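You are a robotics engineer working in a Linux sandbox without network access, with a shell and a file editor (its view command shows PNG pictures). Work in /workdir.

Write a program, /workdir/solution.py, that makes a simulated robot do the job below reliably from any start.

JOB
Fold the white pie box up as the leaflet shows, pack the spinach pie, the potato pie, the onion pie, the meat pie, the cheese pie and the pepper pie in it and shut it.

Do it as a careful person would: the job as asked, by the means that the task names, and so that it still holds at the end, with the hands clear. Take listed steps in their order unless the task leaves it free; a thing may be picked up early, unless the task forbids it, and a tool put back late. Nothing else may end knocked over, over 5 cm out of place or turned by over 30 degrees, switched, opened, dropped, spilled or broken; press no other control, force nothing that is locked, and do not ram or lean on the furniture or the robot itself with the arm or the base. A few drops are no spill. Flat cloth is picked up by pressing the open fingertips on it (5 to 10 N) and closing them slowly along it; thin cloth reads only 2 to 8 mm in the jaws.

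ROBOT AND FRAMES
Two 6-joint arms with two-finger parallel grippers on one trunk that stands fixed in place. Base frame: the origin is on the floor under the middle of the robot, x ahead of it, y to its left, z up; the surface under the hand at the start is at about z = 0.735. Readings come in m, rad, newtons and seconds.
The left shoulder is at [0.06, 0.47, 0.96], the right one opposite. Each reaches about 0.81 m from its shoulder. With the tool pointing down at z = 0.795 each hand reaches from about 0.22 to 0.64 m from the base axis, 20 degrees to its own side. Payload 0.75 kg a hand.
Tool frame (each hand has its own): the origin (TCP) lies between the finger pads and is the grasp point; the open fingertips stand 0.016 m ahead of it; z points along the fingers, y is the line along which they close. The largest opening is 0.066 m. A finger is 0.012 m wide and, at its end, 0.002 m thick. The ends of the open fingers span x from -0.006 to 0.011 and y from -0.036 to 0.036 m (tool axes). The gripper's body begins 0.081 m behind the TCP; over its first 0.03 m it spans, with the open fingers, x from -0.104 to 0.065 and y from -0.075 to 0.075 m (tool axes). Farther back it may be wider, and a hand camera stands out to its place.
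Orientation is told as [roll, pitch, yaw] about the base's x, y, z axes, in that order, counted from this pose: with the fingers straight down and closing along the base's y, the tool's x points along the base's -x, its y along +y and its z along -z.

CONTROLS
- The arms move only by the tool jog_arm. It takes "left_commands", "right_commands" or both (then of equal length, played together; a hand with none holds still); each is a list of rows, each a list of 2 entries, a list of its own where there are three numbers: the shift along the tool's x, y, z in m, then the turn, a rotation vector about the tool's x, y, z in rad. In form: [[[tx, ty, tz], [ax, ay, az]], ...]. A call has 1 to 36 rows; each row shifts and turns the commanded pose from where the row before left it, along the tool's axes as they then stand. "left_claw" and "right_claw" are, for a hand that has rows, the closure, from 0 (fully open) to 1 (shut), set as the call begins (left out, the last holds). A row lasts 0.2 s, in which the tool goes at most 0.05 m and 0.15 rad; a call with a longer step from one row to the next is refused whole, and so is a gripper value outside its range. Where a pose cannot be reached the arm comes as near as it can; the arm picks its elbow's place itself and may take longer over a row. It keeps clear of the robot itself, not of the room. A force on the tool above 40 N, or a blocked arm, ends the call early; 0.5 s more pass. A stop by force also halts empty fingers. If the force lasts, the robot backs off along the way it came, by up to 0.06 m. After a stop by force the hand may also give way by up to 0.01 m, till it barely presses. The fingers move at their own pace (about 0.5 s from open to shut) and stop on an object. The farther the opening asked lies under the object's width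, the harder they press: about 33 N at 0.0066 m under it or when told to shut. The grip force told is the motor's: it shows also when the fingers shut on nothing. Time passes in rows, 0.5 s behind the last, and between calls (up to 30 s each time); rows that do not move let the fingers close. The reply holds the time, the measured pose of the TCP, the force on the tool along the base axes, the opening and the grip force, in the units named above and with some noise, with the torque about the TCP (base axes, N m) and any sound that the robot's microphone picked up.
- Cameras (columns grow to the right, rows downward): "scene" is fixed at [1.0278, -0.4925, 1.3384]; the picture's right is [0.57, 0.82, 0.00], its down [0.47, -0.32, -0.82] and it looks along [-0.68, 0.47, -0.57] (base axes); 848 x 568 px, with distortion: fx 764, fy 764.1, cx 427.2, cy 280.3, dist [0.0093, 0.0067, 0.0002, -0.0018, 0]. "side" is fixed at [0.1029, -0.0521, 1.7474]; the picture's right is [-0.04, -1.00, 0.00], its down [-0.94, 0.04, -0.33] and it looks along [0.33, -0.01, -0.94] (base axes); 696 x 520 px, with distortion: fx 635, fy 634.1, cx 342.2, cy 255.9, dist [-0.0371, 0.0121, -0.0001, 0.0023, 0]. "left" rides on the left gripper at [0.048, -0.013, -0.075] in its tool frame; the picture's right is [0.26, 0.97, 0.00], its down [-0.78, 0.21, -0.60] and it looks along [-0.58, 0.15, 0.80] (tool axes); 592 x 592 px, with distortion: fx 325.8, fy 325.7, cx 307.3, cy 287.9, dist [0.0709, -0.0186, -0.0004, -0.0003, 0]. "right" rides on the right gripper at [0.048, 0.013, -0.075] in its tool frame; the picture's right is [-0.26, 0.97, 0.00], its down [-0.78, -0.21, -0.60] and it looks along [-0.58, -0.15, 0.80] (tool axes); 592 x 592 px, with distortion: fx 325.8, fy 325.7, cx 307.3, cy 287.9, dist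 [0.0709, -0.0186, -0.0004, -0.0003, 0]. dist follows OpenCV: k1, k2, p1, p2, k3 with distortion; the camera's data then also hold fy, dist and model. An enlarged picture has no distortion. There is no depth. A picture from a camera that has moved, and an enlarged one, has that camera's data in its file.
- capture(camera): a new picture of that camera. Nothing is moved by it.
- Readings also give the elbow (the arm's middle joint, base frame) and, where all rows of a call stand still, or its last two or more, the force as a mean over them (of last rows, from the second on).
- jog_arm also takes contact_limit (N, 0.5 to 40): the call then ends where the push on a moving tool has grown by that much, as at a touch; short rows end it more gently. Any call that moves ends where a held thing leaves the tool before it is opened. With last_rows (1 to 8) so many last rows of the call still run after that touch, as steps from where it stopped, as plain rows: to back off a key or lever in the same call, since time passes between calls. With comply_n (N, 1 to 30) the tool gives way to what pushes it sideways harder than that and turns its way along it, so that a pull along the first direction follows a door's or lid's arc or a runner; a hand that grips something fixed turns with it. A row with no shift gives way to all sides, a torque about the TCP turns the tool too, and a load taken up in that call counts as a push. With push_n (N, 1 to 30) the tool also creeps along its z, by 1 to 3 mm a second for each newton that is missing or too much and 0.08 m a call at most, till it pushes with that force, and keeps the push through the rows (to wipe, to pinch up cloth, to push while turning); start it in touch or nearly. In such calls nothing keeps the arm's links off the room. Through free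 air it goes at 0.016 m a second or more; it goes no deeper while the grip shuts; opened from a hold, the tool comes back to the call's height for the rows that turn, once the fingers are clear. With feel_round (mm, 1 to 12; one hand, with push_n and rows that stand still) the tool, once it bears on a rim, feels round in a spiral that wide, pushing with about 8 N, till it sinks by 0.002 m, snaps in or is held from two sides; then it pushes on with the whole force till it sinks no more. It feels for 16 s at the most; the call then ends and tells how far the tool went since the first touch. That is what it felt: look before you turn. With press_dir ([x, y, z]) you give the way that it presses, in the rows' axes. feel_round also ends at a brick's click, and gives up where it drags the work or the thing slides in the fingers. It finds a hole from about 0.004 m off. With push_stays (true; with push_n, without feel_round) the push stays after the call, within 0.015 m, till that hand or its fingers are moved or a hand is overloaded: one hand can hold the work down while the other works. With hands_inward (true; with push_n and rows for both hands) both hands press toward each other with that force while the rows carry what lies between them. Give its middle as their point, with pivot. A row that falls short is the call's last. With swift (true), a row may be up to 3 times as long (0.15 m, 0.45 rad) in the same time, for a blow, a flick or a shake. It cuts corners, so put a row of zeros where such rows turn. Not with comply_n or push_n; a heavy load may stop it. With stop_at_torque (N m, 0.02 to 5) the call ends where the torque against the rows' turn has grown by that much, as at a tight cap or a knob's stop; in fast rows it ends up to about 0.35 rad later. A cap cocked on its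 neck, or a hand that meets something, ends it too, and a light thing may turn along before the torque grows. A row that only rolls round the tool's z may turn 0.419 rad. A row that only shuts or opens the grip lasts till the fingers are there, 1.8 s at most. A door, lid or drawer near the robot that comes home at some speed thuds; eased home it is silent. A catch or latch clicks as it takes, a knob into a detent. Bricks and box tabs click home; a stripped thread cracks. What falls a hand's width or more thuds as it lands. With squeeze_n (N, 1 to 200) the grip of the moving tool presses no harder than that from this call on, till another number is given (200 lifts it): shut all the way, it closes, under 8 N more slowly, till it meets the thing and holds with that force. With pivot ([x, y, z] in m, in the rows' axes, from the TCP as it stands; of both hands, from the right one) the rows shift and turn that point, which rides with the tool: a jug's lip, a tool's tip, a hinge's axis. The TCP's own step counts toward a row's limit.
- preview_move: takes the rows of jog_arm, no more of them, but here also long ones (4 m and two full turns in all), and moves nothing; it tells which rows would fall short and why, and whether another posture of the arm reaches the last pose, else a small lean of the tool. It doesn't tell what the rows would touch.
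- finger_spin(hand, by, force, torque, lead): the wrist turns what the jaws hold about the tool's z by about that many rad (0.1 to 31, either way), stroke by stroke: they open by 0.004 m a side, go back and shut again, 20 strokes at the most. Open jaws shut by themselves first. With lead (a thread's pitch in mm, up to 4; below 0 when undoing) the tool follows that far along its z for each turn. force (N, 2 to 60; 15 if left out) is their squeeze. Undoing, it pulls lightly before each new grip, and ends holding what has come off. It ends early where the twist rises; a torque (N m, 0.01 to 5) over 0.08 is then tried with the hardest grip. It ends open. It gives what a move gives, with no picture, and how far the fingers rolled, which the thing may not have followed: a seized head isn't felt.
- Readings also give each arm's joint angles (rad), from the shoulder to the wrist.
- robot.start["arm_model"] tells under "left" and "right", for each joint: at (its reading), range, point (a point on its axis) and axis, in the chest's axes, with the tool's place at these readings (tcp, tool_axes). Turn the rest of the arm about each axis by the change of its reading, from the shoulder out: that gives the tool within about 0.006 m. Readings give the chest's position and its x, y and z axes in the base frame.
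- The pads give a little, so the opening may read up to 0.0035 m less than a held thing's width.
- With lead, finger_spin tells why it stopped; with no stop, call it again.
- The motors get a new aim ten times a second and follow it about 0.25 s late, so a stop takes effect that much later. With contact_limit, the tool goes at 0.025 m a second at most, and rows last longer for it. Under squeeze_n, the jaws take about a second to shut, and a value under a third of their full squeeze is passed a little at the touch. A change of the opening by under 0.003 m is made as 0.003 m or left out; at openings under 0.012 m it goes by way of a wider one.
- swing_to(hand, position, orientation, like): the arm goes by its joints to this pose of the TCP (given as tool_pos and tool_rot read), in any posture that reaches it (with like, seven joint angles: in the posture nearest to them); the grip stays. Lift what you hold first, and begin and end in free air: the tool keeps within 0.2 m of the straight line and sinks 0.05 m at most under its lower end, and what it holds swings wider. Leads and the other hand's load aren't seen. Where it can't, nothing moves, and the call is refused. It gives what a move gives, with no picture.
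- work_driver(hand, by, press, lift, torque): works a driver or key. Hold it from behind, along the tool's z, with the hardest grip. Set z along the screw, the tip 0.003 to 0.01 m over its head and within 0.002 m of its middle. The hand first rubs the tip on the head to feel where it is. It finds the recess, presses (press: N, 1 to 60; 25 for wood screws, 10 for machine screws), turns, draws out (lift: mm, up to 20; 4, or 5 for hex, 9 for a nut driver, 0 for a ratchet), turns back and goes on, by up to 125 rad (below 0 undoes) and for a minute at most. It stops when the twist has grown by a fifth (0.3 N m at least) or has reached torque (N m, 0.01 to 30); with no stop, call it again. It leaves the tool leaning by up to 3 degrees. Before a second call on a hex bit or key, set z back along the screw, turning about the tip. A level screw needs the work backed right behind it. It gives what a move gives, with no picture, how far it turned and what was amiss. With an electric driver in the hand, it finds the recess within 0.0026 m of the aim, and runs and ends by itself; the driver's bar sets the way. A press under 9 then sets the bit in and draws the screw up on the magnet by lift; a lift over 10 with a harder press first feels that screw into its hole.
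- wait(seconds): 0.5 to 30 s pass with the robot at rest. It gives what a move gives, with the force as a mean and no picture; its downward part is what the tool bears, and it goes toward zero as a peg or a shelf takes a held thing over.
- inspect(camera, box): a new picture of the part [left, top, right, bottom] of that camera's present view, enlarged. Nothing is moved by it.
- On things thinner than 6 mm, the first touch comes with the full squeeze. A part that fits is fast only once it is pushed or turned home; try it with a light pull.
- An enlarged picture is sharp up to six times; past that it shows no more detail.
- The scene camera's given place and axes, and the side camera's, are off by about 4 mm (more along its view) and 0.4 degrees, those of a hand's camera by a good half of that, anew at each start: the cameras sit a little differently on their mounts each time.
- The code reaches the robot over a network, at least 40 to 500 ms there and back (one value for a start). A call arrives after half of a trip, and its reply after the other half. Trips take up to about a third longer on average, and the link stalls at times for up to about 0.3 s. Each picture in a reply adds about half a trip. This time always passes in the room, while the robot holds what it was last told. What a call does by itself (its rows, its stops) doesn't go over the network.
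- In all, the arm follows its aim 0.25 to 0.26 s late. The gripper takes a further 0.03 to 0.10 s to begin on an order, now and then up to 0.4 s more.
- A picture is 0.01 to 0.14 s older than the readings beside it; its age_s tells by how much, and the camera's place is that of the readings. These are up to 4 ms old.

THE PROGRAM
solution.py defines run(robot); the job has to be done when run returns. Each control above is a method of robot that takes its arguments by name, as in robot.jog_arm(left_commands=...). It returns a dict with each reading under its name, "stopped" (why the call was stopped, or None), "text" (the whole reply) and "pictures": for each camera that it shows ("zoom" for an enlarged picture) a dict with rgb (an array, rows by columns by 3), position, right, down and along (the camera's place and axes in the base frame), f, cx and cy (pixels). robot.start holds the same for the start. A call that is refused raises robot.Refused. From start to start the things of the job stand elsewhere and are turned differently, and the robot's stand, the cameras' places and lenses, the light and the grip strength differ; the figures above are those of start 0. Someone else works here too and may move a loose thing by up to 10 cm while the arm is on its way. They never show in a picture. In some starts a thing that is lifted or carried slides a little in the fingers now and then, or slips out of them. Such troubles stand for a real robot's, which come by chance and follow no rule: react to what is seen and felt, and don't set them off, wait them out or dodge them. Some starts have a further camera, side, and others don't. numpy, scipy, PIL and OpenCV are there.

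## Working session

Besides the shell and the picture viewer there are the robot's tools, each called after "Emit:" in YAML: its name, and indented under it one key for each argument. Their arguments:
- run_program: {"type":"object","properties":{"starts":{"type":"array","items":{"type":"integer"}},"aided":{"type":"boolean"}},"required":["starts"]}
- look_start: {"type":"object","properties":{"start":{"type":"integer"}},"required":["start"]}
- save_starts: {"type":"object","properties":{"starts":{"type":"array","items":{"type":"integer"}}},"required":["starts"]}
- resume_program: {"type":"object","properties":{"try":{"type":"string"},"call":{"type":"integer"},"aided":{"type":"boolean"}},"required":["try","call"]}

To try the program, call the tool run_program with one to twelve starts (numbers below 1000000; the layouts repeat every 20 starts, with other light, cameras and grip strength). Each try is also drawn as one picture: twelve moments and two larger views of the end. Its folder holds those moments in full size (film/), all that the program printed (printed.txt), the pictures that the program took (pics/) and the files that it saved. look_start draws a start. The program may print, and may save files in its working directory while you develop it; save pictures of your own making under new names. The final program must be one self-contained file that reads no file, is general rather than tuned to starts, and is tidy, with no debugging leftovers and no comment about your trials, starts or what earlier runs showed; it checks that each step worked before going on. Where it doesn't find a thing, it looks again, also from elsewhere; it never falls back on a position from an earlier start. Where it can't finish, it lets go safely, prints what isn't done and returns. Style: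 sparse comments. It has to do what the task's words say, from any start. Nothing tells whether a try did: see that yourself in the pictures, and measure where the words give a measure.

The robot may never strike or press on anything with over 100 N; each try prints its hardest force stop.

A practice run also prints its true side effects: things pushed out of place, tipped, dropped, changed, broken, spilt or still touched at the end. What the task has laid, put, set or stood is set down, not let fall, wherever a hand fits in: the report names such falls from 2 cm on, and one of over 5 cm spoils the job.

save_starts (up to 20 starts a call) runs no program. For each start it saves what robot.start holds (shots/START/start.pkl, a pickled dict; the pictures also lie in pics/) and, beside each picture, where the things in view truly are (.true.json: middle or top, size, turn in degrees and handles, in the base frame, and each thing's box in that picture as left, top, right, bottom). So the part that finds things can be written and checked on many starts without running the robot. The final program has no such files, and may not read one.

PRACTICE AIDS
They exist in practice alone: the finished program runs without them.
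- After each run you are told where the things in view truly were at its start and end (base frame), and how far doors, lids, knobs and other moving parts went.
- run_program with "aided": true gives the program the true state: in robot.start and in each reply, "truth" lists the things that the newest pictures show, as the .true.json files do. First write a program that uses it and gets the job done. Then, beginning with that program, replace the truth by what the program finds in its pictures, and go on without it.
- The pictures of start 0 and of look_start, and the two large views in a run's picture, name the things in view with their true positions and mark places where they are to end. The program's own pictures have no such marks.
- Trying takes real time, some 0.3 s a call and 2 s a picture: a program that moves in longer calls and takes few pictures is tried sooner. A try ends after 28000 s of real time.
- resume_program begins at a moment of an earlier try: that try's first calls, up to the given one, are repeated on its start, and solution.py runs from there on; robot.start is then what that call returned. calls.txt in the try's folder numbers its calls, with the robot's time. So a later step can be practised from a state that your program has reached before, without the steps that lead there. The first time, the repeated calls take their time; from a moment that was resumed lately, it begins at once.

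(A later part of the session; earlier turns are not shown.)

View /workdir/pics/m1.png

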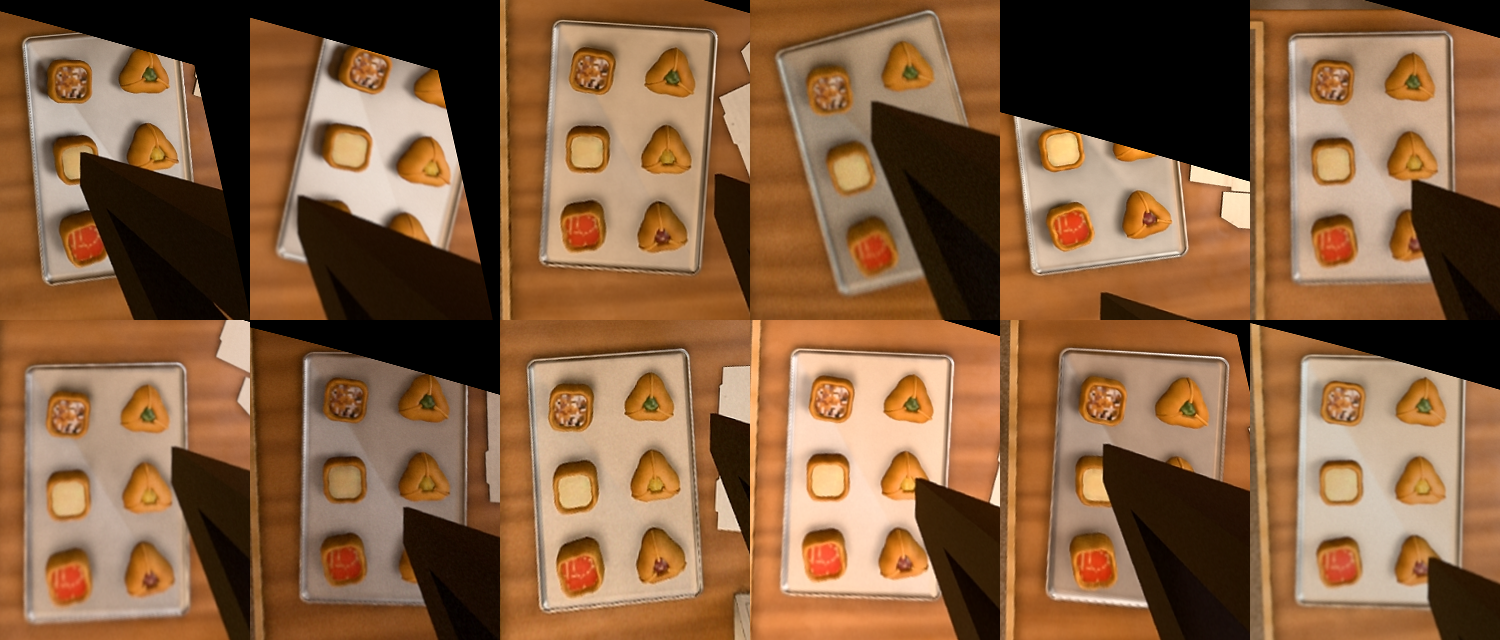

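```bash
cd /workdir && cat src/c_see.py src/d_arm.py src/e_cal.py
```

```text
def edge_peaks(strength, steps):
    """Sub-pixel place and height of the strongest response in each row."""
    k = np.clip(strength.argmax(1), 1, strength.shape[1] - 2)
    i = np.arange(len(k))
    a, b, c = strength[i, k - 1], strength[i, k], strength[i, k + 1]
    shift = np.clip(0.5 * (a - c) / np.minimum(a - 2 * b + c, -1e-6), -1, 1)
    return steps[k] + shift * (steps[1] - steps[0]), b


def finger_edges(opening):
    """Points on the outline that the fingers show to their own camera, and the outline's direction there."""
    pts, along = [], []
    near, far = np.array([0.0079, opening / 2, TIP]), np.array([-0.0016, opening / 2, TIP])
    for s in (-1, 1):
        for start, way, spread, flip in ((near, -EX, np.linspace(0.0015, 0.008, 7), 1),
                                         (far, np.array([-0.357, 0.096, -1]), np.linspace(0.002, 0.035, 12), 1),
                                         (near + 0.0031 * EY, np.array([0.201, 0.438, -1]),
                                          np.linspace(0.002, 0.025, 10), -1)):
            pts += [(start + way * t) * [1, s, 1] for t in spread]
            along += [way * [1, s, 1] * flip * s] * len(spread)
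    return np.array(pts), np.array(along)


def fit_mount(views, mount, opening):
    """Corrects the camera's place on the hand by where the open fingers appear."""
    P, along = finger_edges(opening)
    X, t = inv(mount), np.zeros(3)
    images = [cv2.GaussianBlur(v.rgb[..., 0].astype(np.float32), (0, 0), 0.7) for v in views]
    for reach in (22, 14, 8, 4, 3):
        px = views[0].pixels(apply(X, P + t))
        d = views[0].pixels(apply(X, P + t + along * 0.0005)) - px
        n = np.c_[-d[:, 1], d[:, 0]] / np.linalg.norm(d, axis=1)[:, None]
        steps = np.arange(-reach - 1, reach + 1.1, 0.5)
        found = []
        for image in images:
            profile = np.minimum(sample(image, px[:, None] + steps[:, None] * n[:, None]), 200)
            rise = (profile[:, 4:] - profile[:, :-4]) * (profile[:, :-4].min(1, keepdims=True) < 80)
            found.append(edge_peaks(rise * np.clip((130 - profile[:, :-4]) / 30, 0, 1), steps[2:-2]))

        def misfit(x):
            moved = ((views[0].pixels(apply(X, P + x)) - px) * n).sum(1)
            return np.r_[np.concatenate([(moved - at)[height > 20] for at, height in found]), x / 0.01]
        t = least_squares(misfit, t, loss='cauchy', f_scale=max(0.4, reach / 6), x_scale=0.001).x
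    return pose(-t) @ mount


def card_votes(view, camera, P):
    """+1 where the points P look like white card, -1 where like wood, 0 where hidden or unseen."""
    Q = apply(inv(camera), P)
    px = view.pixels(Q)
    rgb = sample(cv2.GaussianBlur(view.rgb, (0, 0), 1), px).astype(np.float32) + 4
    vote = np.clip((0.72 - np.log(rgb[..., 0] / rgb[..., 2])) / 0.2, -1, 1)
    lit = np.where(vote > 0, np.clip((rgb[..., 1] - 85) / 30, 0, 1), np.clip((rgb[..., 0] - 65) / 25, 0, 1))
    return vote * lit * (view.within(px) & (Q[..., 2] > 0.03))


def find_blank(views, table):
    """Rough place of the flat blank from (view, camera pose) pairs, and how well it matches (0 to 1)."""
    cell, half = 0.005, 80
    xs, ys = np.arange(-0.25, 1.1, cell), np.arange(-0.7, 0.85, cell)
    P = np.stack(list(np.meshgrid(xs, ys)) + [np.full((len(ys), len(xs)), table + CARD)], -1)
    votes = np.clip(sum(card_votes(v, T, P) for v, T in views), -1, 1).astype(np.float32)
    best = (-1.0, None)
    for yaw in np.radians(np.arange(-180, 180, 3)):
        R = rotv(EZ * yaw)[:2, :2]
        shape = np.zeros((2 * half + 1,) * 2, np.uint8)
        for _, _, outline in PANELS.values():
            cv2.fillConvexPoly(shape, np.round((outline @ R.T / cell + half) * 16).astype(np.int32), 1, shift=4)
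        disc = cv2.getStructuringElement(cv2.MORPH_ELLIPSE, (11, 11))
        ring, core = cv2.dilate(shape, disc) - shape, cv2.erode(shape, disc)
        kernel = (shape - 0.7 * core - ring).astype(np.float32)
        _, score, _, (i, j) = cv2.minMaxLoc(cv2.matchTemplate(votes, kernel, cv2.TM_CCORR))
        score /= np.abs(kernel).sum()
        if score > best[0]:
            best = (score, pose([xs[i + half], ys[j + half], table + CARD / 2], rotv(EZ * yaw)))
    return best[1], best[0]


FLAT_POINTS = np.vstack([np.c_[p[cut], np.full(cut.sum(), CARD / 2)] for p, _, cut in EDGES.values()])
FLAT_NORMALS = np.vstack([np.c_[n[cut], np.zeros(cut.sum())] for _, n, cut in EDGES.values()])


def image_normals(view, Q, along, outward):
    px = view.pixels(Q)
    d = view.pixels(Q + 0.0005 * along) - px
    n = np.c_[d[:, 1], -d[:, 0]] / (np.linalg.norm(d, axis=1)[:, None] + 1e-9)
    return px, n * np.where(((view.pixels(Q + 0.0005 * outward) - px) * n).sum(1) < 0, -1, 1)[:, None]


def fit_flat(view, C, reaches=(40, 30, 20, 12, 8, 5, 4, 3)):
    """Fits C, the flat blank's pose in the camera's frame, to its outline; also gives the matched edge points."""
    image = cv2.GaussianBlur(view.rgb.astype(np.float32), (0, 0), 0.7)
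    for reach in reaches:
        Q = apply(C, FLAT_POINTS)
        px, n = image_normals(view, Q, np.cross(EZ, FLAT_NORMALS) @ C[:3, :3].T, FLAT_NORMALS @ C[:3, :3].T)
        steps = np.arange(-reach - 3, reach + 3.1, 0.5)
        profile = sample(image, px[:, None] + steps[:, None] * n[:, None])
        beyond = profile[:, np.minimum(np.arange(len(steps) - 4) + 10, len(steps) - 1)]
        wood = (beyond[..., 0] > (55 if reach > 5 else 42)) & (beyond[..., 0] > 1.45 * beyond[..., 2])
        drop = (profile[:, :-4, 2] - profile[:, 4:, 2]) * (1 - 0.3 * np.abs(steps[2:-2]) / reach)
        at, height = edge_peaks(drop * (wood | (reach < 6) & (beyond[..., 0] > 60)), steps[2:-2])
        target = px + at[:, None] * n
        ok = (height > 22) & view.within(target, 4) & view.within(px, 4) & (Q[:, 2] > 0.03)
        P, target, n = FLAT_POINTS[ok], target[ok], n[ok]

        def misfit(x):
            moved = view.pixels(apply(pose(x[:3], rotv(x[3:])) @ C, P))
            return np.r_[((moved - target) * n).sum(1), x[:3] * (reach * 100 if reach > 8 else 50), x[3:] * 10]
        fit = least_squares(misfit, np.zeros(6), loss='cauchy', f_scale=max(0.6, reach / 5),
                            x_scale=[0.001] * 3 + [0.005] * 3, max_nfev=15)
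        C = pose(fit.x[:3], rotv(fit.x[3:])) @ C
    good = np.abs(fit.fun[:-6]) < 1.0
    return C, (P[good], target[good], n[good]), good.mean() if len(good) else 0.0


STIFFNESS = np.array([140.0, 265.0, 260.0, 55.0, 80.0, 10.0])


# By how much a joint trails its aim: a bias, its friction, and the growth of both with the hand's reach.
LAG = np.array([[0, 2.3, 0, 0], [-8, 20, -48, 26], [0, 6.7, 0, 0], [0, 3, 0, 0], [0, 3.8, 0, 0], [0, 3, 0, 0]]) / 1000
LAG_SPREAD = np.array([[1.5, 0.6, 0, 0], [5, 1.5, 20, 4], [4, 0.7, 15, 0], [8, 0.5, 0, 0], [4, 0.6, 0, 0], [8, 0.5, 0, 0]]) / 1000


class Trouble(Exception):
    pass


class Blocked(Trouble):
    pass


class Arm:
    """One arm: its command, what it reads, where it truly is, and the friction by which it trails."""

    def __init__(self, name, start):
        self.name = name
        self.chain = Chain(start['arm_model'][name], np.array(start['chest position']))
        self.offset, self.base, self.hand = np.zeros(6), np.eye(4), np.eye(4)
        self.lag, self.lag_cov = LAG.copy(), np.array([np.diag(s) ** 2 for s in LAG_SPREAD])
        self.heading, self.touch = np.zeros(6), TIP * EZ
        self.take(start)
        self.cmd, self.q_cmd, self.q_goal = self.read.copy(), self.q.copy(), self.q.copy()
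        self.mount = inv(self.read) @ View(start['pictures'][name]).T

    def take(self, reply):
        self.read = pose(reply[self.name + '_tool_pos'],
                         Rot.from_euler('xyz', reply[self.name + '_tool_rot']).as_matrix() @ DOWN)
        self.q = self.chain.ik(self.read, np.array(reply[self.name + '_joint angles'])[self.chain.keep])[0]
        self.opening = reply[self.name + '_opening']

    def true(self, q):
        return self.base @ self.chain.fk(q + self.offset) @ self.hand

    @property
    def at(self):
        return self.true(self.q)

    @property
    def goal(self):
        return self.true(self.q_goal)

    @property
    def camera(self):
        return self.at @ self.mount

    def set_errors(self, x):
        self.offset, self.base, self.hand = x[:6], pose(x[6:9], rotv(x[9:12])), pose(x[12:15], rotv(x[15:18]))

    def solve(self, T, q):
        q, miss = self.chain.ik(inv(self.base) @ T @ inv(self.hand), q + self.offset)
        return q - self.offset, miss

    def posture(self, T):
        """Joint angles for a pose with the elbow up and the wrist bent down; None if there are none."""
        for twist, roll in product((0.0, 1.4, -1.4), (0.0, 2.0, -2.0)):
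            q, miss = self.solve(T, np.array([0.7, 0.6, 1.4, twist, 1.0, roll]))
            if miss < 0.001 and q[4] > 0:
                return q
        return None

    def joints(self, path):
        """Joint angles along a path of true poses."""
        out, q = [], self.q_goal
        for T in path:
            q, miss = self.solve(T, q)
            if miss > 0.004:
                raise Trouble(f'the {self.name} hand cannot reach {T[:3, 3].round(3).tolist()} {q.round(2).tolist()}')
            out.append(q)
        return out

    def aims(self, qs, forces):
        """Joint aims that lead each moving joint by its friction, and by the force that the fingertips are to give."""
        out = []
        for q, force in zip(qs, forces):
            self.heading = np.clip(self.heading + (q - self.q_goal) / 0.001, -1, 1)
            self.q_goal, self.force = q, np.asarray(force, float)
            T, J = self.chain.jac(q)
            give = J.T @ np.r_[force, np.cross(T[:3, :3] @ self.touch, force)] / STIFFNESS
            if force[2] < -1:
                self.heading[1:3] = np.sign(give[1:3])
            out.append(q + (self.lag * self.lag_terms(J)).sum(1) + give)
        return out

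    def lag_terms(self, J):
        reach = -J[2, 1] - 0.48
        return np.c_[np.ones(6), self.heading, np.full(6, reach), self.heading * reach]

    def learn(self, moved):
        """Updates the friction estimate after a move through free air."""
        for j, h in enumerate(self.lag_terms(self.chain.jac(self.q)[1])):
            P = self.lag_cov[j] + np.diag([LAG_SPREAD[j, 0] * 0.35, 0, 0, 0]) ** 2
            noise = 0.002 if abs(moved[j]) > 0.003 else 0.002 + self.lag[j, 1]
            gain = P @ h / (h @ P @ h + noise ** 2)
            self.lag[j] += gain * np.clip(self.q_cmd[j] - self.q[j] - h @ self.lag[j], -0.03, 0.03)
            self.lag_cov[j] = P - np.outer(gain, h @ P)


def padded(items, count):
    return items + [items[-1]] * (count - len(items))


class Rig:
    """Both arms, moved in true poses."""

    def __init__(self, robot):
        self.robot = robot
        self.left, self.right = Arm('left', robot.start), Arm('right', robot.start)
        self.arms = (self.left, self.right)
        self.reply = robot.start

    def take(self, reply):
        self.reply = reply
        for arm in self.arms:
            arm.take(reply)

    def play(self, joints, claws=None, forces=None, free=True, rest=1, **options):
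        """Plays lists of joint angles, one a row, for one arm or both."""
        count = max(len(qs) for qs in joints.values()) + rest
        aims, before = {}, {arm: arm.q for arm in joints}
        for arm, qs in joints.items():
            push = list(np.reshape((forces or {}).get(arm, np.zeros(3)), (-1, 3)))
            aims[arm] = arm.aims(padded(qs, count), padded(push, count))
        options.update({arm.name + '_claw': float(c) for arm, c in (claws or {}).items()})
        waiting = [{arm: aims[arm][i] for arm in joints} for i in range(count)]
        for _ in range(20):
            waiting = self.send(waiting, options)
            if not waiting:
                break
        if free and not forces:
            for arm in joints:
                arm.learn(arm.q - before[arm])

    def send(self, waiting, options):
        """Sends one call's worth of joint aims and gives back those that are still to be played."""
        last, steps = {arm: arm.q_cmd for arm in waiting[0]}, []
        for aim_ in waiting:
            jumps = [inv(arm.chain.fk(last[arm])) @ arm.chain.fk(q) for arm, q in aim_.items()]
            parts = max(len(line(np.eye(4), D, 0.043, 0.13)) for D in jumps)
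            steps += [{arm: last[arm] + (q - last[arm]) * (k + 1) / parts for arm, q in aim_.items()} for k in range(parts)]
            last = aim_
        rows, poses = {}, {}
        for arm in last:
            poses[arm] = [arm.cmd] + [arm.chain.fk(step[arm]) for step in steps[:36]]
            moves = [inv(A) @ B for A, B in zip(poses[arm], poses[arm][1:])]
            rows[arm.name + '_commands'] = [[D[:3, 3].tolist(), logr(D[:3, :3]).tolist()] for D in moves]
        self.take(self.robot.jog_arm(**rows, **options))
        stopped = str(self.reply['stopped'] or '')
        if 'out of reach' in self.reply['text']:
            log('short:', [l for l in self.reply['text'].splitlines() if 'out of reach' in l])
        for arm in last:
            arm.cmd, arm.q_cmd = (arm.read.copy(), arm.q.copy()) if stopped else (poses[arm][-1], steps[:36][-1][arm])
        if not stopped:
            return steps[36:]
        log('stopped:', stopped[:120])
        if 'left the tool' in stopped:
            row = re.search(r'row (\d+)', stopped)
            return steps[min(int(row.group(1)) if row else 1, len(steps)) - 1:]
        for arm in last:
            arm.q_goal = arm.q.copy()
        raise Blocked('a hand ran into something')

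    def follow(self, paths, **options):
        return self.play({arm: arm.joints(path) for arm, path in paths.items()}, **options)

    def go(self, arm, *stops, step=0.03, claw=None, force=None, **options):
        """Moves one hand in straight lines through the given poses."""
        path, T = [], arm.goal
        for stop in stops:
            path += line(T, stop, step, min(0.12, step * 8))
            T = stop
        return self.follow({arm: path}, claws=None if claw is None else {arm: claw},
                           forces=None if force is None else {arm: force}, **options)

    def swing(self, goals, claws=None, rest=1):
        """Moves hands to poses by their joints; for free air."""
        ends = {arm: arm.posture(T) for arm, T in goals.items()}
        for arm, q in ends.items():
            if q is None:
                raise Trouble(f'the {arm.name} hand cannot reach {np.round(goals[arm][:3, 3], 3)}')
        n = max(int(np.max(np.abs(q - arm.q_goal) / [0.06, 0.06, 0.08, 0.12, 0.12, 0.12])) + 1 for arm, q in ends.items())
        return self.play({arm: list(np.linspace(arm.q_goal, q, n + 1)[1:]) for arm, q in ends.items()}, claws, rest=rest)

    def settle(self, arm, T, within=0.0012, tries=3):
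        for _ in range(tries):
            if np.linalg.norm(arm.at[:3, 3] - T[:3, 3]) < within:
                break
            arm.q_goal = arm.q.copy()
            self.go(arm, T, step=0.01)

    def grip(self, arm, claw, rows=3, **options):
        return self.play({arm: [arm.q_goal] * rows}, claws={arm: claw}, free=False, rest=0, **options)

    def picture(self, name):
        return View(self.robot.capture(camera=name)['pictures'][name])


ERROR_SPREAD = np.array([0.03, 0.03, 0.03, 0.07, 0.07, 0.07] + [0.006] * 3 + [0.008] * 3 + [0.0004] * 3 + [0.004] * 3)


def flat_pose(x, y, yaw):
    return pose([x, y, TABLE + CARD / 2], rotv(EZ * yaw))


def yaw_of(T):
    return np.arctan2(T[1, 0], T[0, 0])


class Survey:
    """Finds the arms' errors, and the blank's place, from the hands' pictures of the flat blank."""

    def __init__(self, arms):
        self.arms = arms
        self.errors = {arm: np.zeros(len(ERROR_SPREAD)) for arm in arms}
        self.places, self.shots = [], []

    def moved(self, box):
        self.places.append(np.array([box[0, 3], box[1, 3], yaw_of(box)]))

    @property
    def box(self):
        return flat_pose(*self.places[-1])

    def add(self, arm, view, guess, reaches):
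        """Takes a picture in if the outline fits it; gives the blank's pose in the camera's frame, or None."""
        C, (P, target, n), share = fit_flat(view, inv(arm.camera) @ guess, reaches)
        if share < 0.85 or len(P) < 80:
            return None

        def misfit(x):
            return ((view.pixels(apply(C @ pose(x[:3], rotv(x[3:])), P)) - target) * n).sum(1)
        J = np.array([misfit(1e-5 * e) - misfit(-1e-5 * e) for e in np.eye(6)]).T / 2e-5
        centre = apply(inv(C), np.zeros(3))
        A = np.block([[np.eye(3), np.cross(np.eye(3), centre).T * -1], [np.zeros((3, 3)), np.eye(3)]])
        cov = np.linalg.inv(J.T @ J + np.eye(6)) + A @ np.diag([0.0005] * 3 + [0.002] * 3) ** 2 @ A.T
        self.shots.append((arm, arm.q.copy(), len(self.places) - 1, C, np.linalg.cholesky(np.linalg.inv(cov)).T))
        return C

    def solve(self):
        size = len(ERROR_SPREAD)

        def unpack(x):
            for i, arm in enumerate(self.arms):
                self.errors[arm] = x[i * size:(i + 1) * size] * ERROR_SPREAD
                arm.set_errors(self.errors[arm])
            return x[2 * size:].reshape(-1, 3)

        def misfit(x):
            places = unpack(x)
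            out = [x[:2 * size], (places - self.places).ravel()]
            for arm, q, place, C, weight in self.shots:
                D = inv(arm.true(q) @ arm.mount @ C) @ flat_pose(*places[place])
                out.append(weight @ np.r_[D[:3, 3], logr(D[:3, :3])])
            return np.concatenate(out)
        x = np.r_[np.concatenate([self.errors[arm] / ERROR_SPREAD for arm in self.arms]), np.ravel(self.places)]
        fit = least_squares(misfit, x, loss='soft_l1', f_scale=2.5, x_scale='jac', max_nfev=15)
        self.places = list(unpack(fit.x))
        return np.sqrt(np.mean(fit.fun[len(x):] ** 2))
```

```bash
cd /workdir && cat src/f_job.py src/g_fold.py
```

```text
FINGER = np.array([0.0031, 0.0, TIP])
PARK = {'left': pose([0.33, 0.36, 0.98], aim(-40, 0)), 'right': pose([0.33, -0.33, 0.98], aim(40, 0))}




def finger_points(opening, length=0.06):
    """Points on the edges of both fingers, in the tool's frame."""
    t = np.arange(0, length, 0.002)
    return np.vstack([np.c_[x, s * y, TIP - t] for s in (-1, 1) for x in (-0.0016 - 0.357 * t, 0.0079 + 0.2 * t)
                      for y in (opening / 2 + 0.096 * t, opening / 2 + 0.002 + 0.44 * t)])


def lowest_point(R, opening):
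    """The middle of the fingertips' lowest edge."""
    P = finger_points(opening, 0.001)
    height = P @ R[2]
    return P[height < height.min() + 0.0005].mean(0)


class Job:
    def __init__(self, robot):
        self.rig = Rig(robot)
        self.left, self.right = self.rig.arms
        self.fixed = {name: View(p) for name, p in robot.start['pictures'].items() if name in ('scene', 'side')}
        self.survey = Survey(self.rig.arms)
        self.state, self.held = {}, {}

    @property
    def box(self):
        return placed(self.state)['floor']

    def lies_at(self, T):
        self.state.update(x=T[0, 3], y=T[1, 3], yaw=np.degrees(yaw_of(T)))

    def calibrate(self):
        rig, survey = self.rig, self.survey
        views = [View(p) for p in rig.robot.start['pictures'].values()]
        self.lies_at(find_blank([(v, v.T) for v in views], TABLE)[0])
        survey.moved(self.box)
        for arm, s, other in ((self.left, 1, self.right), (self.right, -1, self.left)):
            rig.swing({other: PARK[other.name]})
            seen = []
            x0, y0 = min(self.box[0, 3], 0.45), self.box[1, 3] if s > 0 else min(self.box[1, 3] - 0.04, 0.0)
            for x, y, z, heading, lean, roll in ((-0.09, 0.02, 0.95, -15, 5, 0), (-0.06, 0.07, 0.88, -10, 15, 0),
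                                                 (-0.02, 0.02, 0.86, -50, 20, -100), (0.03, -0.03, 0.87, -70, 25, -160),
                                                 (0.05, 0.0, 0.86, -70, 30, -30), (-0.02, 0.0, 0.86, -90, 25, 0),
                                                 (-0.06, 0.08, 0.87, -125, 20, 20)):
                rig.swing({arm: pose([x0 + x, y0 + y * s, z], aim(heading * s, lean, roll * s))}, rest=2)
                view = rig.picture(arm.name)
                seen.append(view)
                if len(seen) == 1:
                    arm.mount = fit_mount(seen, inv(arm.read) @ view.T, arm.opening)
                    guess = find_blank([(view, arm.camera)], TABLE)[0]
                else:
                    guess = survey.box
                if survey.add(arm, view, guess, (30, 20, 12, 8, 5, 4, 3)) is not None:
                    rms = survey.solve()
                    log(arm.name, len(survey.shots), round(rms, 2), survey.places[-1] * [1000, 1000, 57.3])
            arm.mount = fit_mount(seen, arm.mount, arm.opening)
            survey.solve()
            log(arm.name, survey.errors[arm] * 1000)
        self.lies_at(survey.box)

    def tip(self, u, v, z, R, point=FINGER):
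        """The tool pose that puts a point of the fingers at (u, v) on the box and z over the table, in mm."""
        R = self.box[:3, :3] @ R
        return pose(apply(self.box, [u / 1000, v / 1000, z / 1000 - CARD / 2]) - R @ point, R)

    def where(self, arm, point=FINGER):
        return (apply(inv(self.box), apply(arm.at, point)) + [0, 0, CARD / 2]) * 1000

    def move(self, *changes, pace=1.0, **options):
        """Takes the box through the given states; each hand that holds a panel goes with it."""
        paths = {arm: [] for arm in self.held}
        for change in changes:
            start, frames = self.state, placed(self.state)
            now = {arm: inv(frames[panel]) @ (paths[arm][-1] if paths[arm] else arm.goal)
                   for arm, (panel, _) in self.held.items()}

            def hands(s):
                frames = placed(between(start, change, s))
                return {arm: frames[panel] @ blend(now[arm], local, s) for arm, (panel, local) in self.held.items()}
            probes = [hands(s) for s in np.linspace(0, 1, 5)]
            count = max(sum(len(line(a[arm], b[arm], 0.003, 0.022)) for a, b in zip(probes, probes[1:])) for arm in paths)
            count = int(np.ceil(count / 5 / pace))
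            for i in range(count):
                for arm, T in hands((i + 1) / count).items():
                    paths[arm].append(T)
            self.state = between(start, change, 1)
        return self.rig.follow(paths, free=False, **options)

    def clasp(self, name, along, radius, skew=0.0, flip=1):
        """A tool pose on a panel: the fingers on both faces, pointing at its crease from radius mm."""
        R = rotv(EZ * np.radians(skew)) @ np.c_[-flip * EY, flip * EZ, -EX]
        return crease(name, along) @ pose(EX * radius / 1000 - R @ FINGER, R)

    def take(self, arm, name, local, bent=0.0, opening=0.052, standoff=0.055, via=(), look=True):
        """Grips a panel by its faces, which bends it by the given angle."""
        def stops():
            F = placed(self.state)[name]
            end = F @ turn_about(*PANELS[name][1], np.radians(bent)) @ local
            astride = pose(apply(F @ local, FINGER) - apply(end, FINGER)) @ end
            away = F[:3, :3] @ local[:3, 2] * -standoff
            return pose(away) @ astride, pose(away * 0.8) @ astride, astride, end
        rig = self.rig
        for stop in via:
            rig.swing({arm: stop}, rest=0)
        rig.swing({arm: stops()[0]}, claws={arm: 1 - opening / 0.066})
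        if look:
            self.look(arm, f'take {name}')
        rig.go(arm, *stops()[1:3], step=0.015)
        rig.go(arm, stops()[3], claw=1, free=False, rest=2)
        log('take', name, arm.opening)
        self.state[name], self.held[arm] = self.state.get(name, 0.0) + bent, (name, local)

    def against(self, name, state, R, along, radius, opening=0.0, level=False, finger=1):
        """The tool pose in which a fingertip, radius mm from a panel's crease, touches its outer face."""
        F = placed(state)[name]
        spot = apply(F @ crease(name, along), EX * radius / 1000)
        T = pose(spot - R @ (FINGER + finger * EY * opening / 2), R)
        fingers = finger_points(opening)
        fingers = fingers[finger * fingers[:, 1] >= 0] if opening else fingers
        way = F[:3, 2] * [1, 1, not level]
        for _ in range(3):
            P = apply(inv(F) @ T, fingers)
            depth = P[_inside(PANELS[name][2], P[:, :2], 0.001), 2].max(initial=-0.004) + CARD / 2
            T = pose(-way * depth / (way @ way)) @ T
        return T

    def let_go(self, arm, opening=0.03, standoff=0.055):
        del self.held[arm]
        self.rig.grip(arm, 1 - opening / 0.066, rows=2)
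        self.rig.go(arm, back(arm.goal, standoff), step=0.018)

    def press(self, spots, force, opening=0.03):
        """Sets fingertips on the flat card, at (u, v, tool axes) for each hand, and presses."""
        rig = self.rig
        at = {arm: self.tip(u, v, 3, self.box[:3, :3].T @ R, lowest_point(R, opening)) for arm, (u, v, R) in spots.items()}
        rig.swing({arm: up(T, 0.075) for arm, T in at.items()}, claws={arm: 1 - opening / 0.066 for arm in at})
        rig.follow({arm: line(arm.goal, up(T, 0.012), 0.022) + line(up(T, 0.012), T, 0.005) for arm, T in at.items()}, free=False)
        rig.follow({arm: [T] * 2 for arm, T in at.items()}, forces={arm: -EZ * force for arm in at})

    def lift(self, *arms):
        self.rig.follow({arm: line(arm.goal, up(arm.goal, 0.08), 0.022) for arm in arms}, free=False)

    def drag(self, x, y):
        """Slides the flat blank square to a new place under the fingertips of both hands."""
        spots = {self.right: (-40, -130, aim(50, 15)), self.left: (30, 170, aim(-35, 10))}
        self.press(spots, 6)
        local = {arm: apply(inv(self.box), arm.goal[:3, 3]) for arm in spots}
        goal = flat_pose(x, y, 0)
        way = line(self.box, goal, 0.014, 0.045)
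        pull = 3 * unit(goal[:3, 3] - self.box[:3, 3] + 1e-9) - 6 * EZ
        self.rig.follow({arm: [pose(apply(B, local[arm]), spots[arm][2]) for B in way] for arm in spots},
                        forces={arm: pull for arm in spots})
        self.lies_at(goal)
        self.lift(*spots)


STATION = dict(x=0.41, y=0.055, yaw=0.0, rise=0.0)
SET = 0.575
FOLD = 146


class Folding(Job):
    def take_lip(self, edge):
        rig, arm = self.rig, self.left
        self.drag(STATION['x'], edge - 0.322)
        rig.swing({self.right: PARK['right'], arm: self.tip(0, 290, 110, aim(-90, 10))}, claws={arm: 0.4})
        B = flatlook(self, arm)
        if B is not None:
            self.lies_at(B)
        self.take(arm, 'lip', self.clasp('lip', 0, 11, flip=-1), bent=12, opening=0.04,
                  via=[self.tip(0, 390, 90, aim(-90, 65, -90))], look=False)
        self.move(dict(back=5.5, lid=5.5, lip=2))

    def raise_side(self, s):
        arm, name = self.right, ('side', s)
        level, tilted = dict(STATION, roll=0, back=5.5, lid=5.5, lip=2), dict(STATION, back=0, lid=0, lip=0)
        if s > 0:
            self.move(dict(STATION, x=0.43, roll=15), dict(tilted, x=0.425, roll=30), dict(x=0.345, roll=75))
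            self.take(arm, name, self.clasp(name, -70, 22, -17, 1), bent=12)
            self.move({**tilted, name: 60, 'x': 0.35, 'roll': 75}); self.move({name: FOLD, 'x': 0.413, 'roll': 40})
            peek(self, 'folded', (50, 0, 0), 0.2)
            self.rig.robot.wait(seconds=4)
            self.move({name: FOLD * SET, 'x': 0.373, 'roll': 62})
            self.let_go(arm)
            self.rig.swing({arm: pose([0.33, -0.2, 0.98], aim(40, 10))})
            peek(self, 'off', (50, 0, 0), 0.2)
            self.move(dict(x=0.425, roll=30), dict(level, x=0.42))
        else:
            self.move(dict(tilted, x=0.42, roll=-30), dict(x=0.42, roll=-58))
            self.take(arm, name, self.clasp(name, -74, 27, 20, -1), bent=12)
            self.move({**tilted, name: 60, 'x': 0.42, 'roll': -30}); self.move({**level, name: 110, 'x': 0.39}); self.move({name: FOLD - 2, 'x': 0.375})
            peek(self, 'folded', (-50, 0, 0), 0.2)
            self.rig.robot.wait(seconds=4)
            self.move({name: FOLD * SET, **STATION})
            self.let_go(self.left, 0.02, 0.06)
            self.state.update(back=0, lid=0, lip=0)
            self.lift(self.left)
            self.let_go(arm)
            peek(self, 'off', (0, 80, 0), 0.3)

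    def push_ear(self, arm, name, R, to=165, radius=30, height=17):
        rig, side = self.rig, ('side', name[1])
        start, wall = self.state.get(name, 0.0), self.state[side]
        path = []
        for angle in np.linspace(start - 18, to, 18):
            give = 4 * max(0, angle - 90) / 75
            state = {**self.state, name: angle, side: wall - give}
            path.append(self.against(name, state, self.box[:3, :3] @ R, name[1] * (91.5 + height), radius, level=True))
        rig.swing({arm: up(path[0], 0.06)}, claws={arm: 1}, rest=0)
        rig.go(arm, path[0], step=0.02, rest=0)
        rig.follow({arm: path}, free=False)
        peek(self, f'{name}', (60 * name[1], 100 if name[0] == 'heel' else -100, 0), 0.13)
        rig.robot.wait(seconds=4)
        rig.follow({arm: path[:-10:-1] + line(path[-9], up(path[-9], 0.06), 0.02)}, free=False)
        self.state[name] = to * SET
        peek(self, 'off', (60 * name[1], 100 if name[0] == 'heel' else -100, 0), 0.13)

    def square(self, arm, name, R):
        end = self.against(name, {**self.state, name: 97}, self.box[:3, :3] @ R, -70, 22, level=True)
        start = pose(self.box[:3, 0] * name[1] * 0.028) @ end
        self.rig.go(arm, up(start, 0.05), start, step=0.025, rest=0)
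        self.rig.go(arm, end, step=0.006, free=False)
        peek(self, 'square', (60 * name[1], -100, 0), 0.13)
        self.rig.go(arm, start, up(start, 0.05), step=0.02, free=False, rest=0)
        self.state[name] = 82

    def fold_ears(self):
        left, right = self.left, self.right
        self.rig.swing({left: self.tip(20, 170, 110, aim(-60, 22))}, rest=0)
        self.press({right: (0, -30, aim(88, 38))}, 8, 0.066)
        self.push_ear(left, ('heel', 1), aim(-60, 22), radius=33)
        self.push_ear(left, ('heel', -1), aim(-85, 22), radius=33)
        self.lift(right)
        self.look(left, 'heels')
        checkpoint(self, 'c')

    def fold_front_ears(self):
        left, right = self.left, self.right
        self.rig.swing({right: self.tip(0, -150, 110, aim(60, 20))})
        self.press({left: (0, 35, aim(-90, 35))}, 8, 0.066)
        self.push_ear(right, ('ear', 1), aim(70, 28), 142, radius=37)
        self.square(right, ('side', 1), aim(70, 28))
        self.push_ear(right, ('ear', -1), aim(85, 20), 142, radius=35)
        self.lift(left)
        self.look(right, 'ears')

    def raise_front(self):
        left, right, wall = self.left, self.right, ('side', -1)
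        self.rig.swing({right: self.tip(-55, -200, 120, aim(95, 30, 90))}, rest=0)
        self.take(left, wall, self.clasp(wall, 52, 18, -28, 1), bent=82 - self.state[wall], opening=0.04)
        self.move({**STATION, 'y': 0.08, 'roll': -25, wall: 88})
        peek(self, 'tilted', (-50, -100, 0), 0.2)
        self.take(right, 'inner', self.clasp('inner', -50, 17, 5, 1), bent=35, opening=0.04, standoff=0.045)
        peek(self, 'taken', (-50, -100, 0), 0.2)
        self.move({**STATION, 'roll': 0, wall: 91, 'front': 50, 'inner': 5}, {'front': 88, 'inner': 0})
        peek(self, 'up', (-50, -100, 0), 0.2)
        self.rig.robot.wait(seconds=3)
        self.move({'front': 55})
        self.let_go(right, 0.03, 0.04)
        peek(self, 'off', (-50, -100, 0), 0.2)


    def roll_front(self):
        rig, arm, left = self.rig, self.right, self.left

        def push(front, bend, lean, radius):
            state = {**self.state, 'front': front, 'top': bend * 0.75, 'inner': bend * 0.25}
            return self.against('inner', state, self.box[:3, :3] @ aim(90, lean, 90), -45, radius, 0.04)

        def astride(v, z, aside=18):
            return self.tip(-48, v, z, aim(0, aside, 0))
        rig.follow({left: [left.goal] * 2}, forces={left: -8 * EZ})
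        start = pose(self.box[:3, :3] @ [0, -0.012, 0]) @ push(self.state['front'] - 4, 0, 40, 21)
        rig.go(arm, pose([0, -0.02, 0.05]) @ start, start, claw=1 - 40 / 66)
        path = [push(f, 0, 40 - 5 * s, 21 + 2 * s) for f, s in np.linspace((self.state['front'], 0), (90, 1), 7)]
        path += [push(90, b, 35 - b / 3, 23 + b / 60) for b in (15, 30, 45, 60)]
        rig.follow({arm: path + line(path[-1], astride(-85, 50, 3), 0.006, 0.08)}, free=False)
        peek(self, 'over', (-30, -100, 0), 0.15)
        rig.go(arm, astride(-86, 9), step=0.006, free=False)
        peek(self, 'down', (-30, -100, 0), 0.15); log(self.where(arm))
        rig.go(arm, astride(-93.1, 9), step=0.003, claw=1, squeeze_n=40, free=False, rest=4)
        peek(self, f'pinch {arm.opening}', (-30, -100, 0), 0.15)
        rig.grip(arm, 1 - 13 / 66, rows=1)
        rig.grip(arm, 1, squeeze_n=12, rows=7)
        peek(self, f'light {arm.opening}', (-30, -100, 0), 0.15)
        self.state.update(front=90, top=68, inner=112)

    def click_tabs(self):
        rig, left, right = self.rig, self.left, self.right
        self.let_go(left, 0.025, 0.04)
        rig.swing({left: self.tip(45, 40, 60, aim(-90, 25))}, claws={left: 0})
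        self.look(left, 'pinched')
        R = aim(-90, 69, -90)
        end = lowest_point(R, 0)
        rig.go(left, self.tip(40, 10, 110, aim(-90, 50), end), claw=1)
        rig.swing({left: self.tip(40, -30, 100, R, end)})
        ridge = self.tip(40, -98, 48, R, end)
        rig.go(left, up(ridge, 0.03), up(ridge, 0.012), step=0.01)
        rig.settle(left, up(ridge, 0.008))
        rig.go(left, up(ridge, -0.004), step=0.003, free=False)
        for force in (8, 15, 21, 27, 33):
            rig.follow({left: [left.goal], right: [right.goal]}, forces={left: -force * EZ, right: -12 * EZ}, rest=3)
            heard = 'click' in rig.reply['text']
            peek(self, f'push {force} {right.opening} {rig.reply["right_grip_force"]} {self.where(right)} {self.where(left, end)}', (40, -95, 30), 0.08)
            if heard:
                break
        self.state.update(top=80, inner=100)
        rig.go(left, up(ridge, 0.03), self.tip(40, -30, 110, R, end), free=False)
        rig.go(right, pose([0, -0.055, 0.001]) @ right.goal, step=0.015, free=False)
        self.state['y'] -= 0.055
        rig.grip(right, 0.6, squeeze_n=200)
        rig.go(right, back(right.goal, 0.05))
        peek(self, 'off', (40, -95, 30), 0.08)
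```

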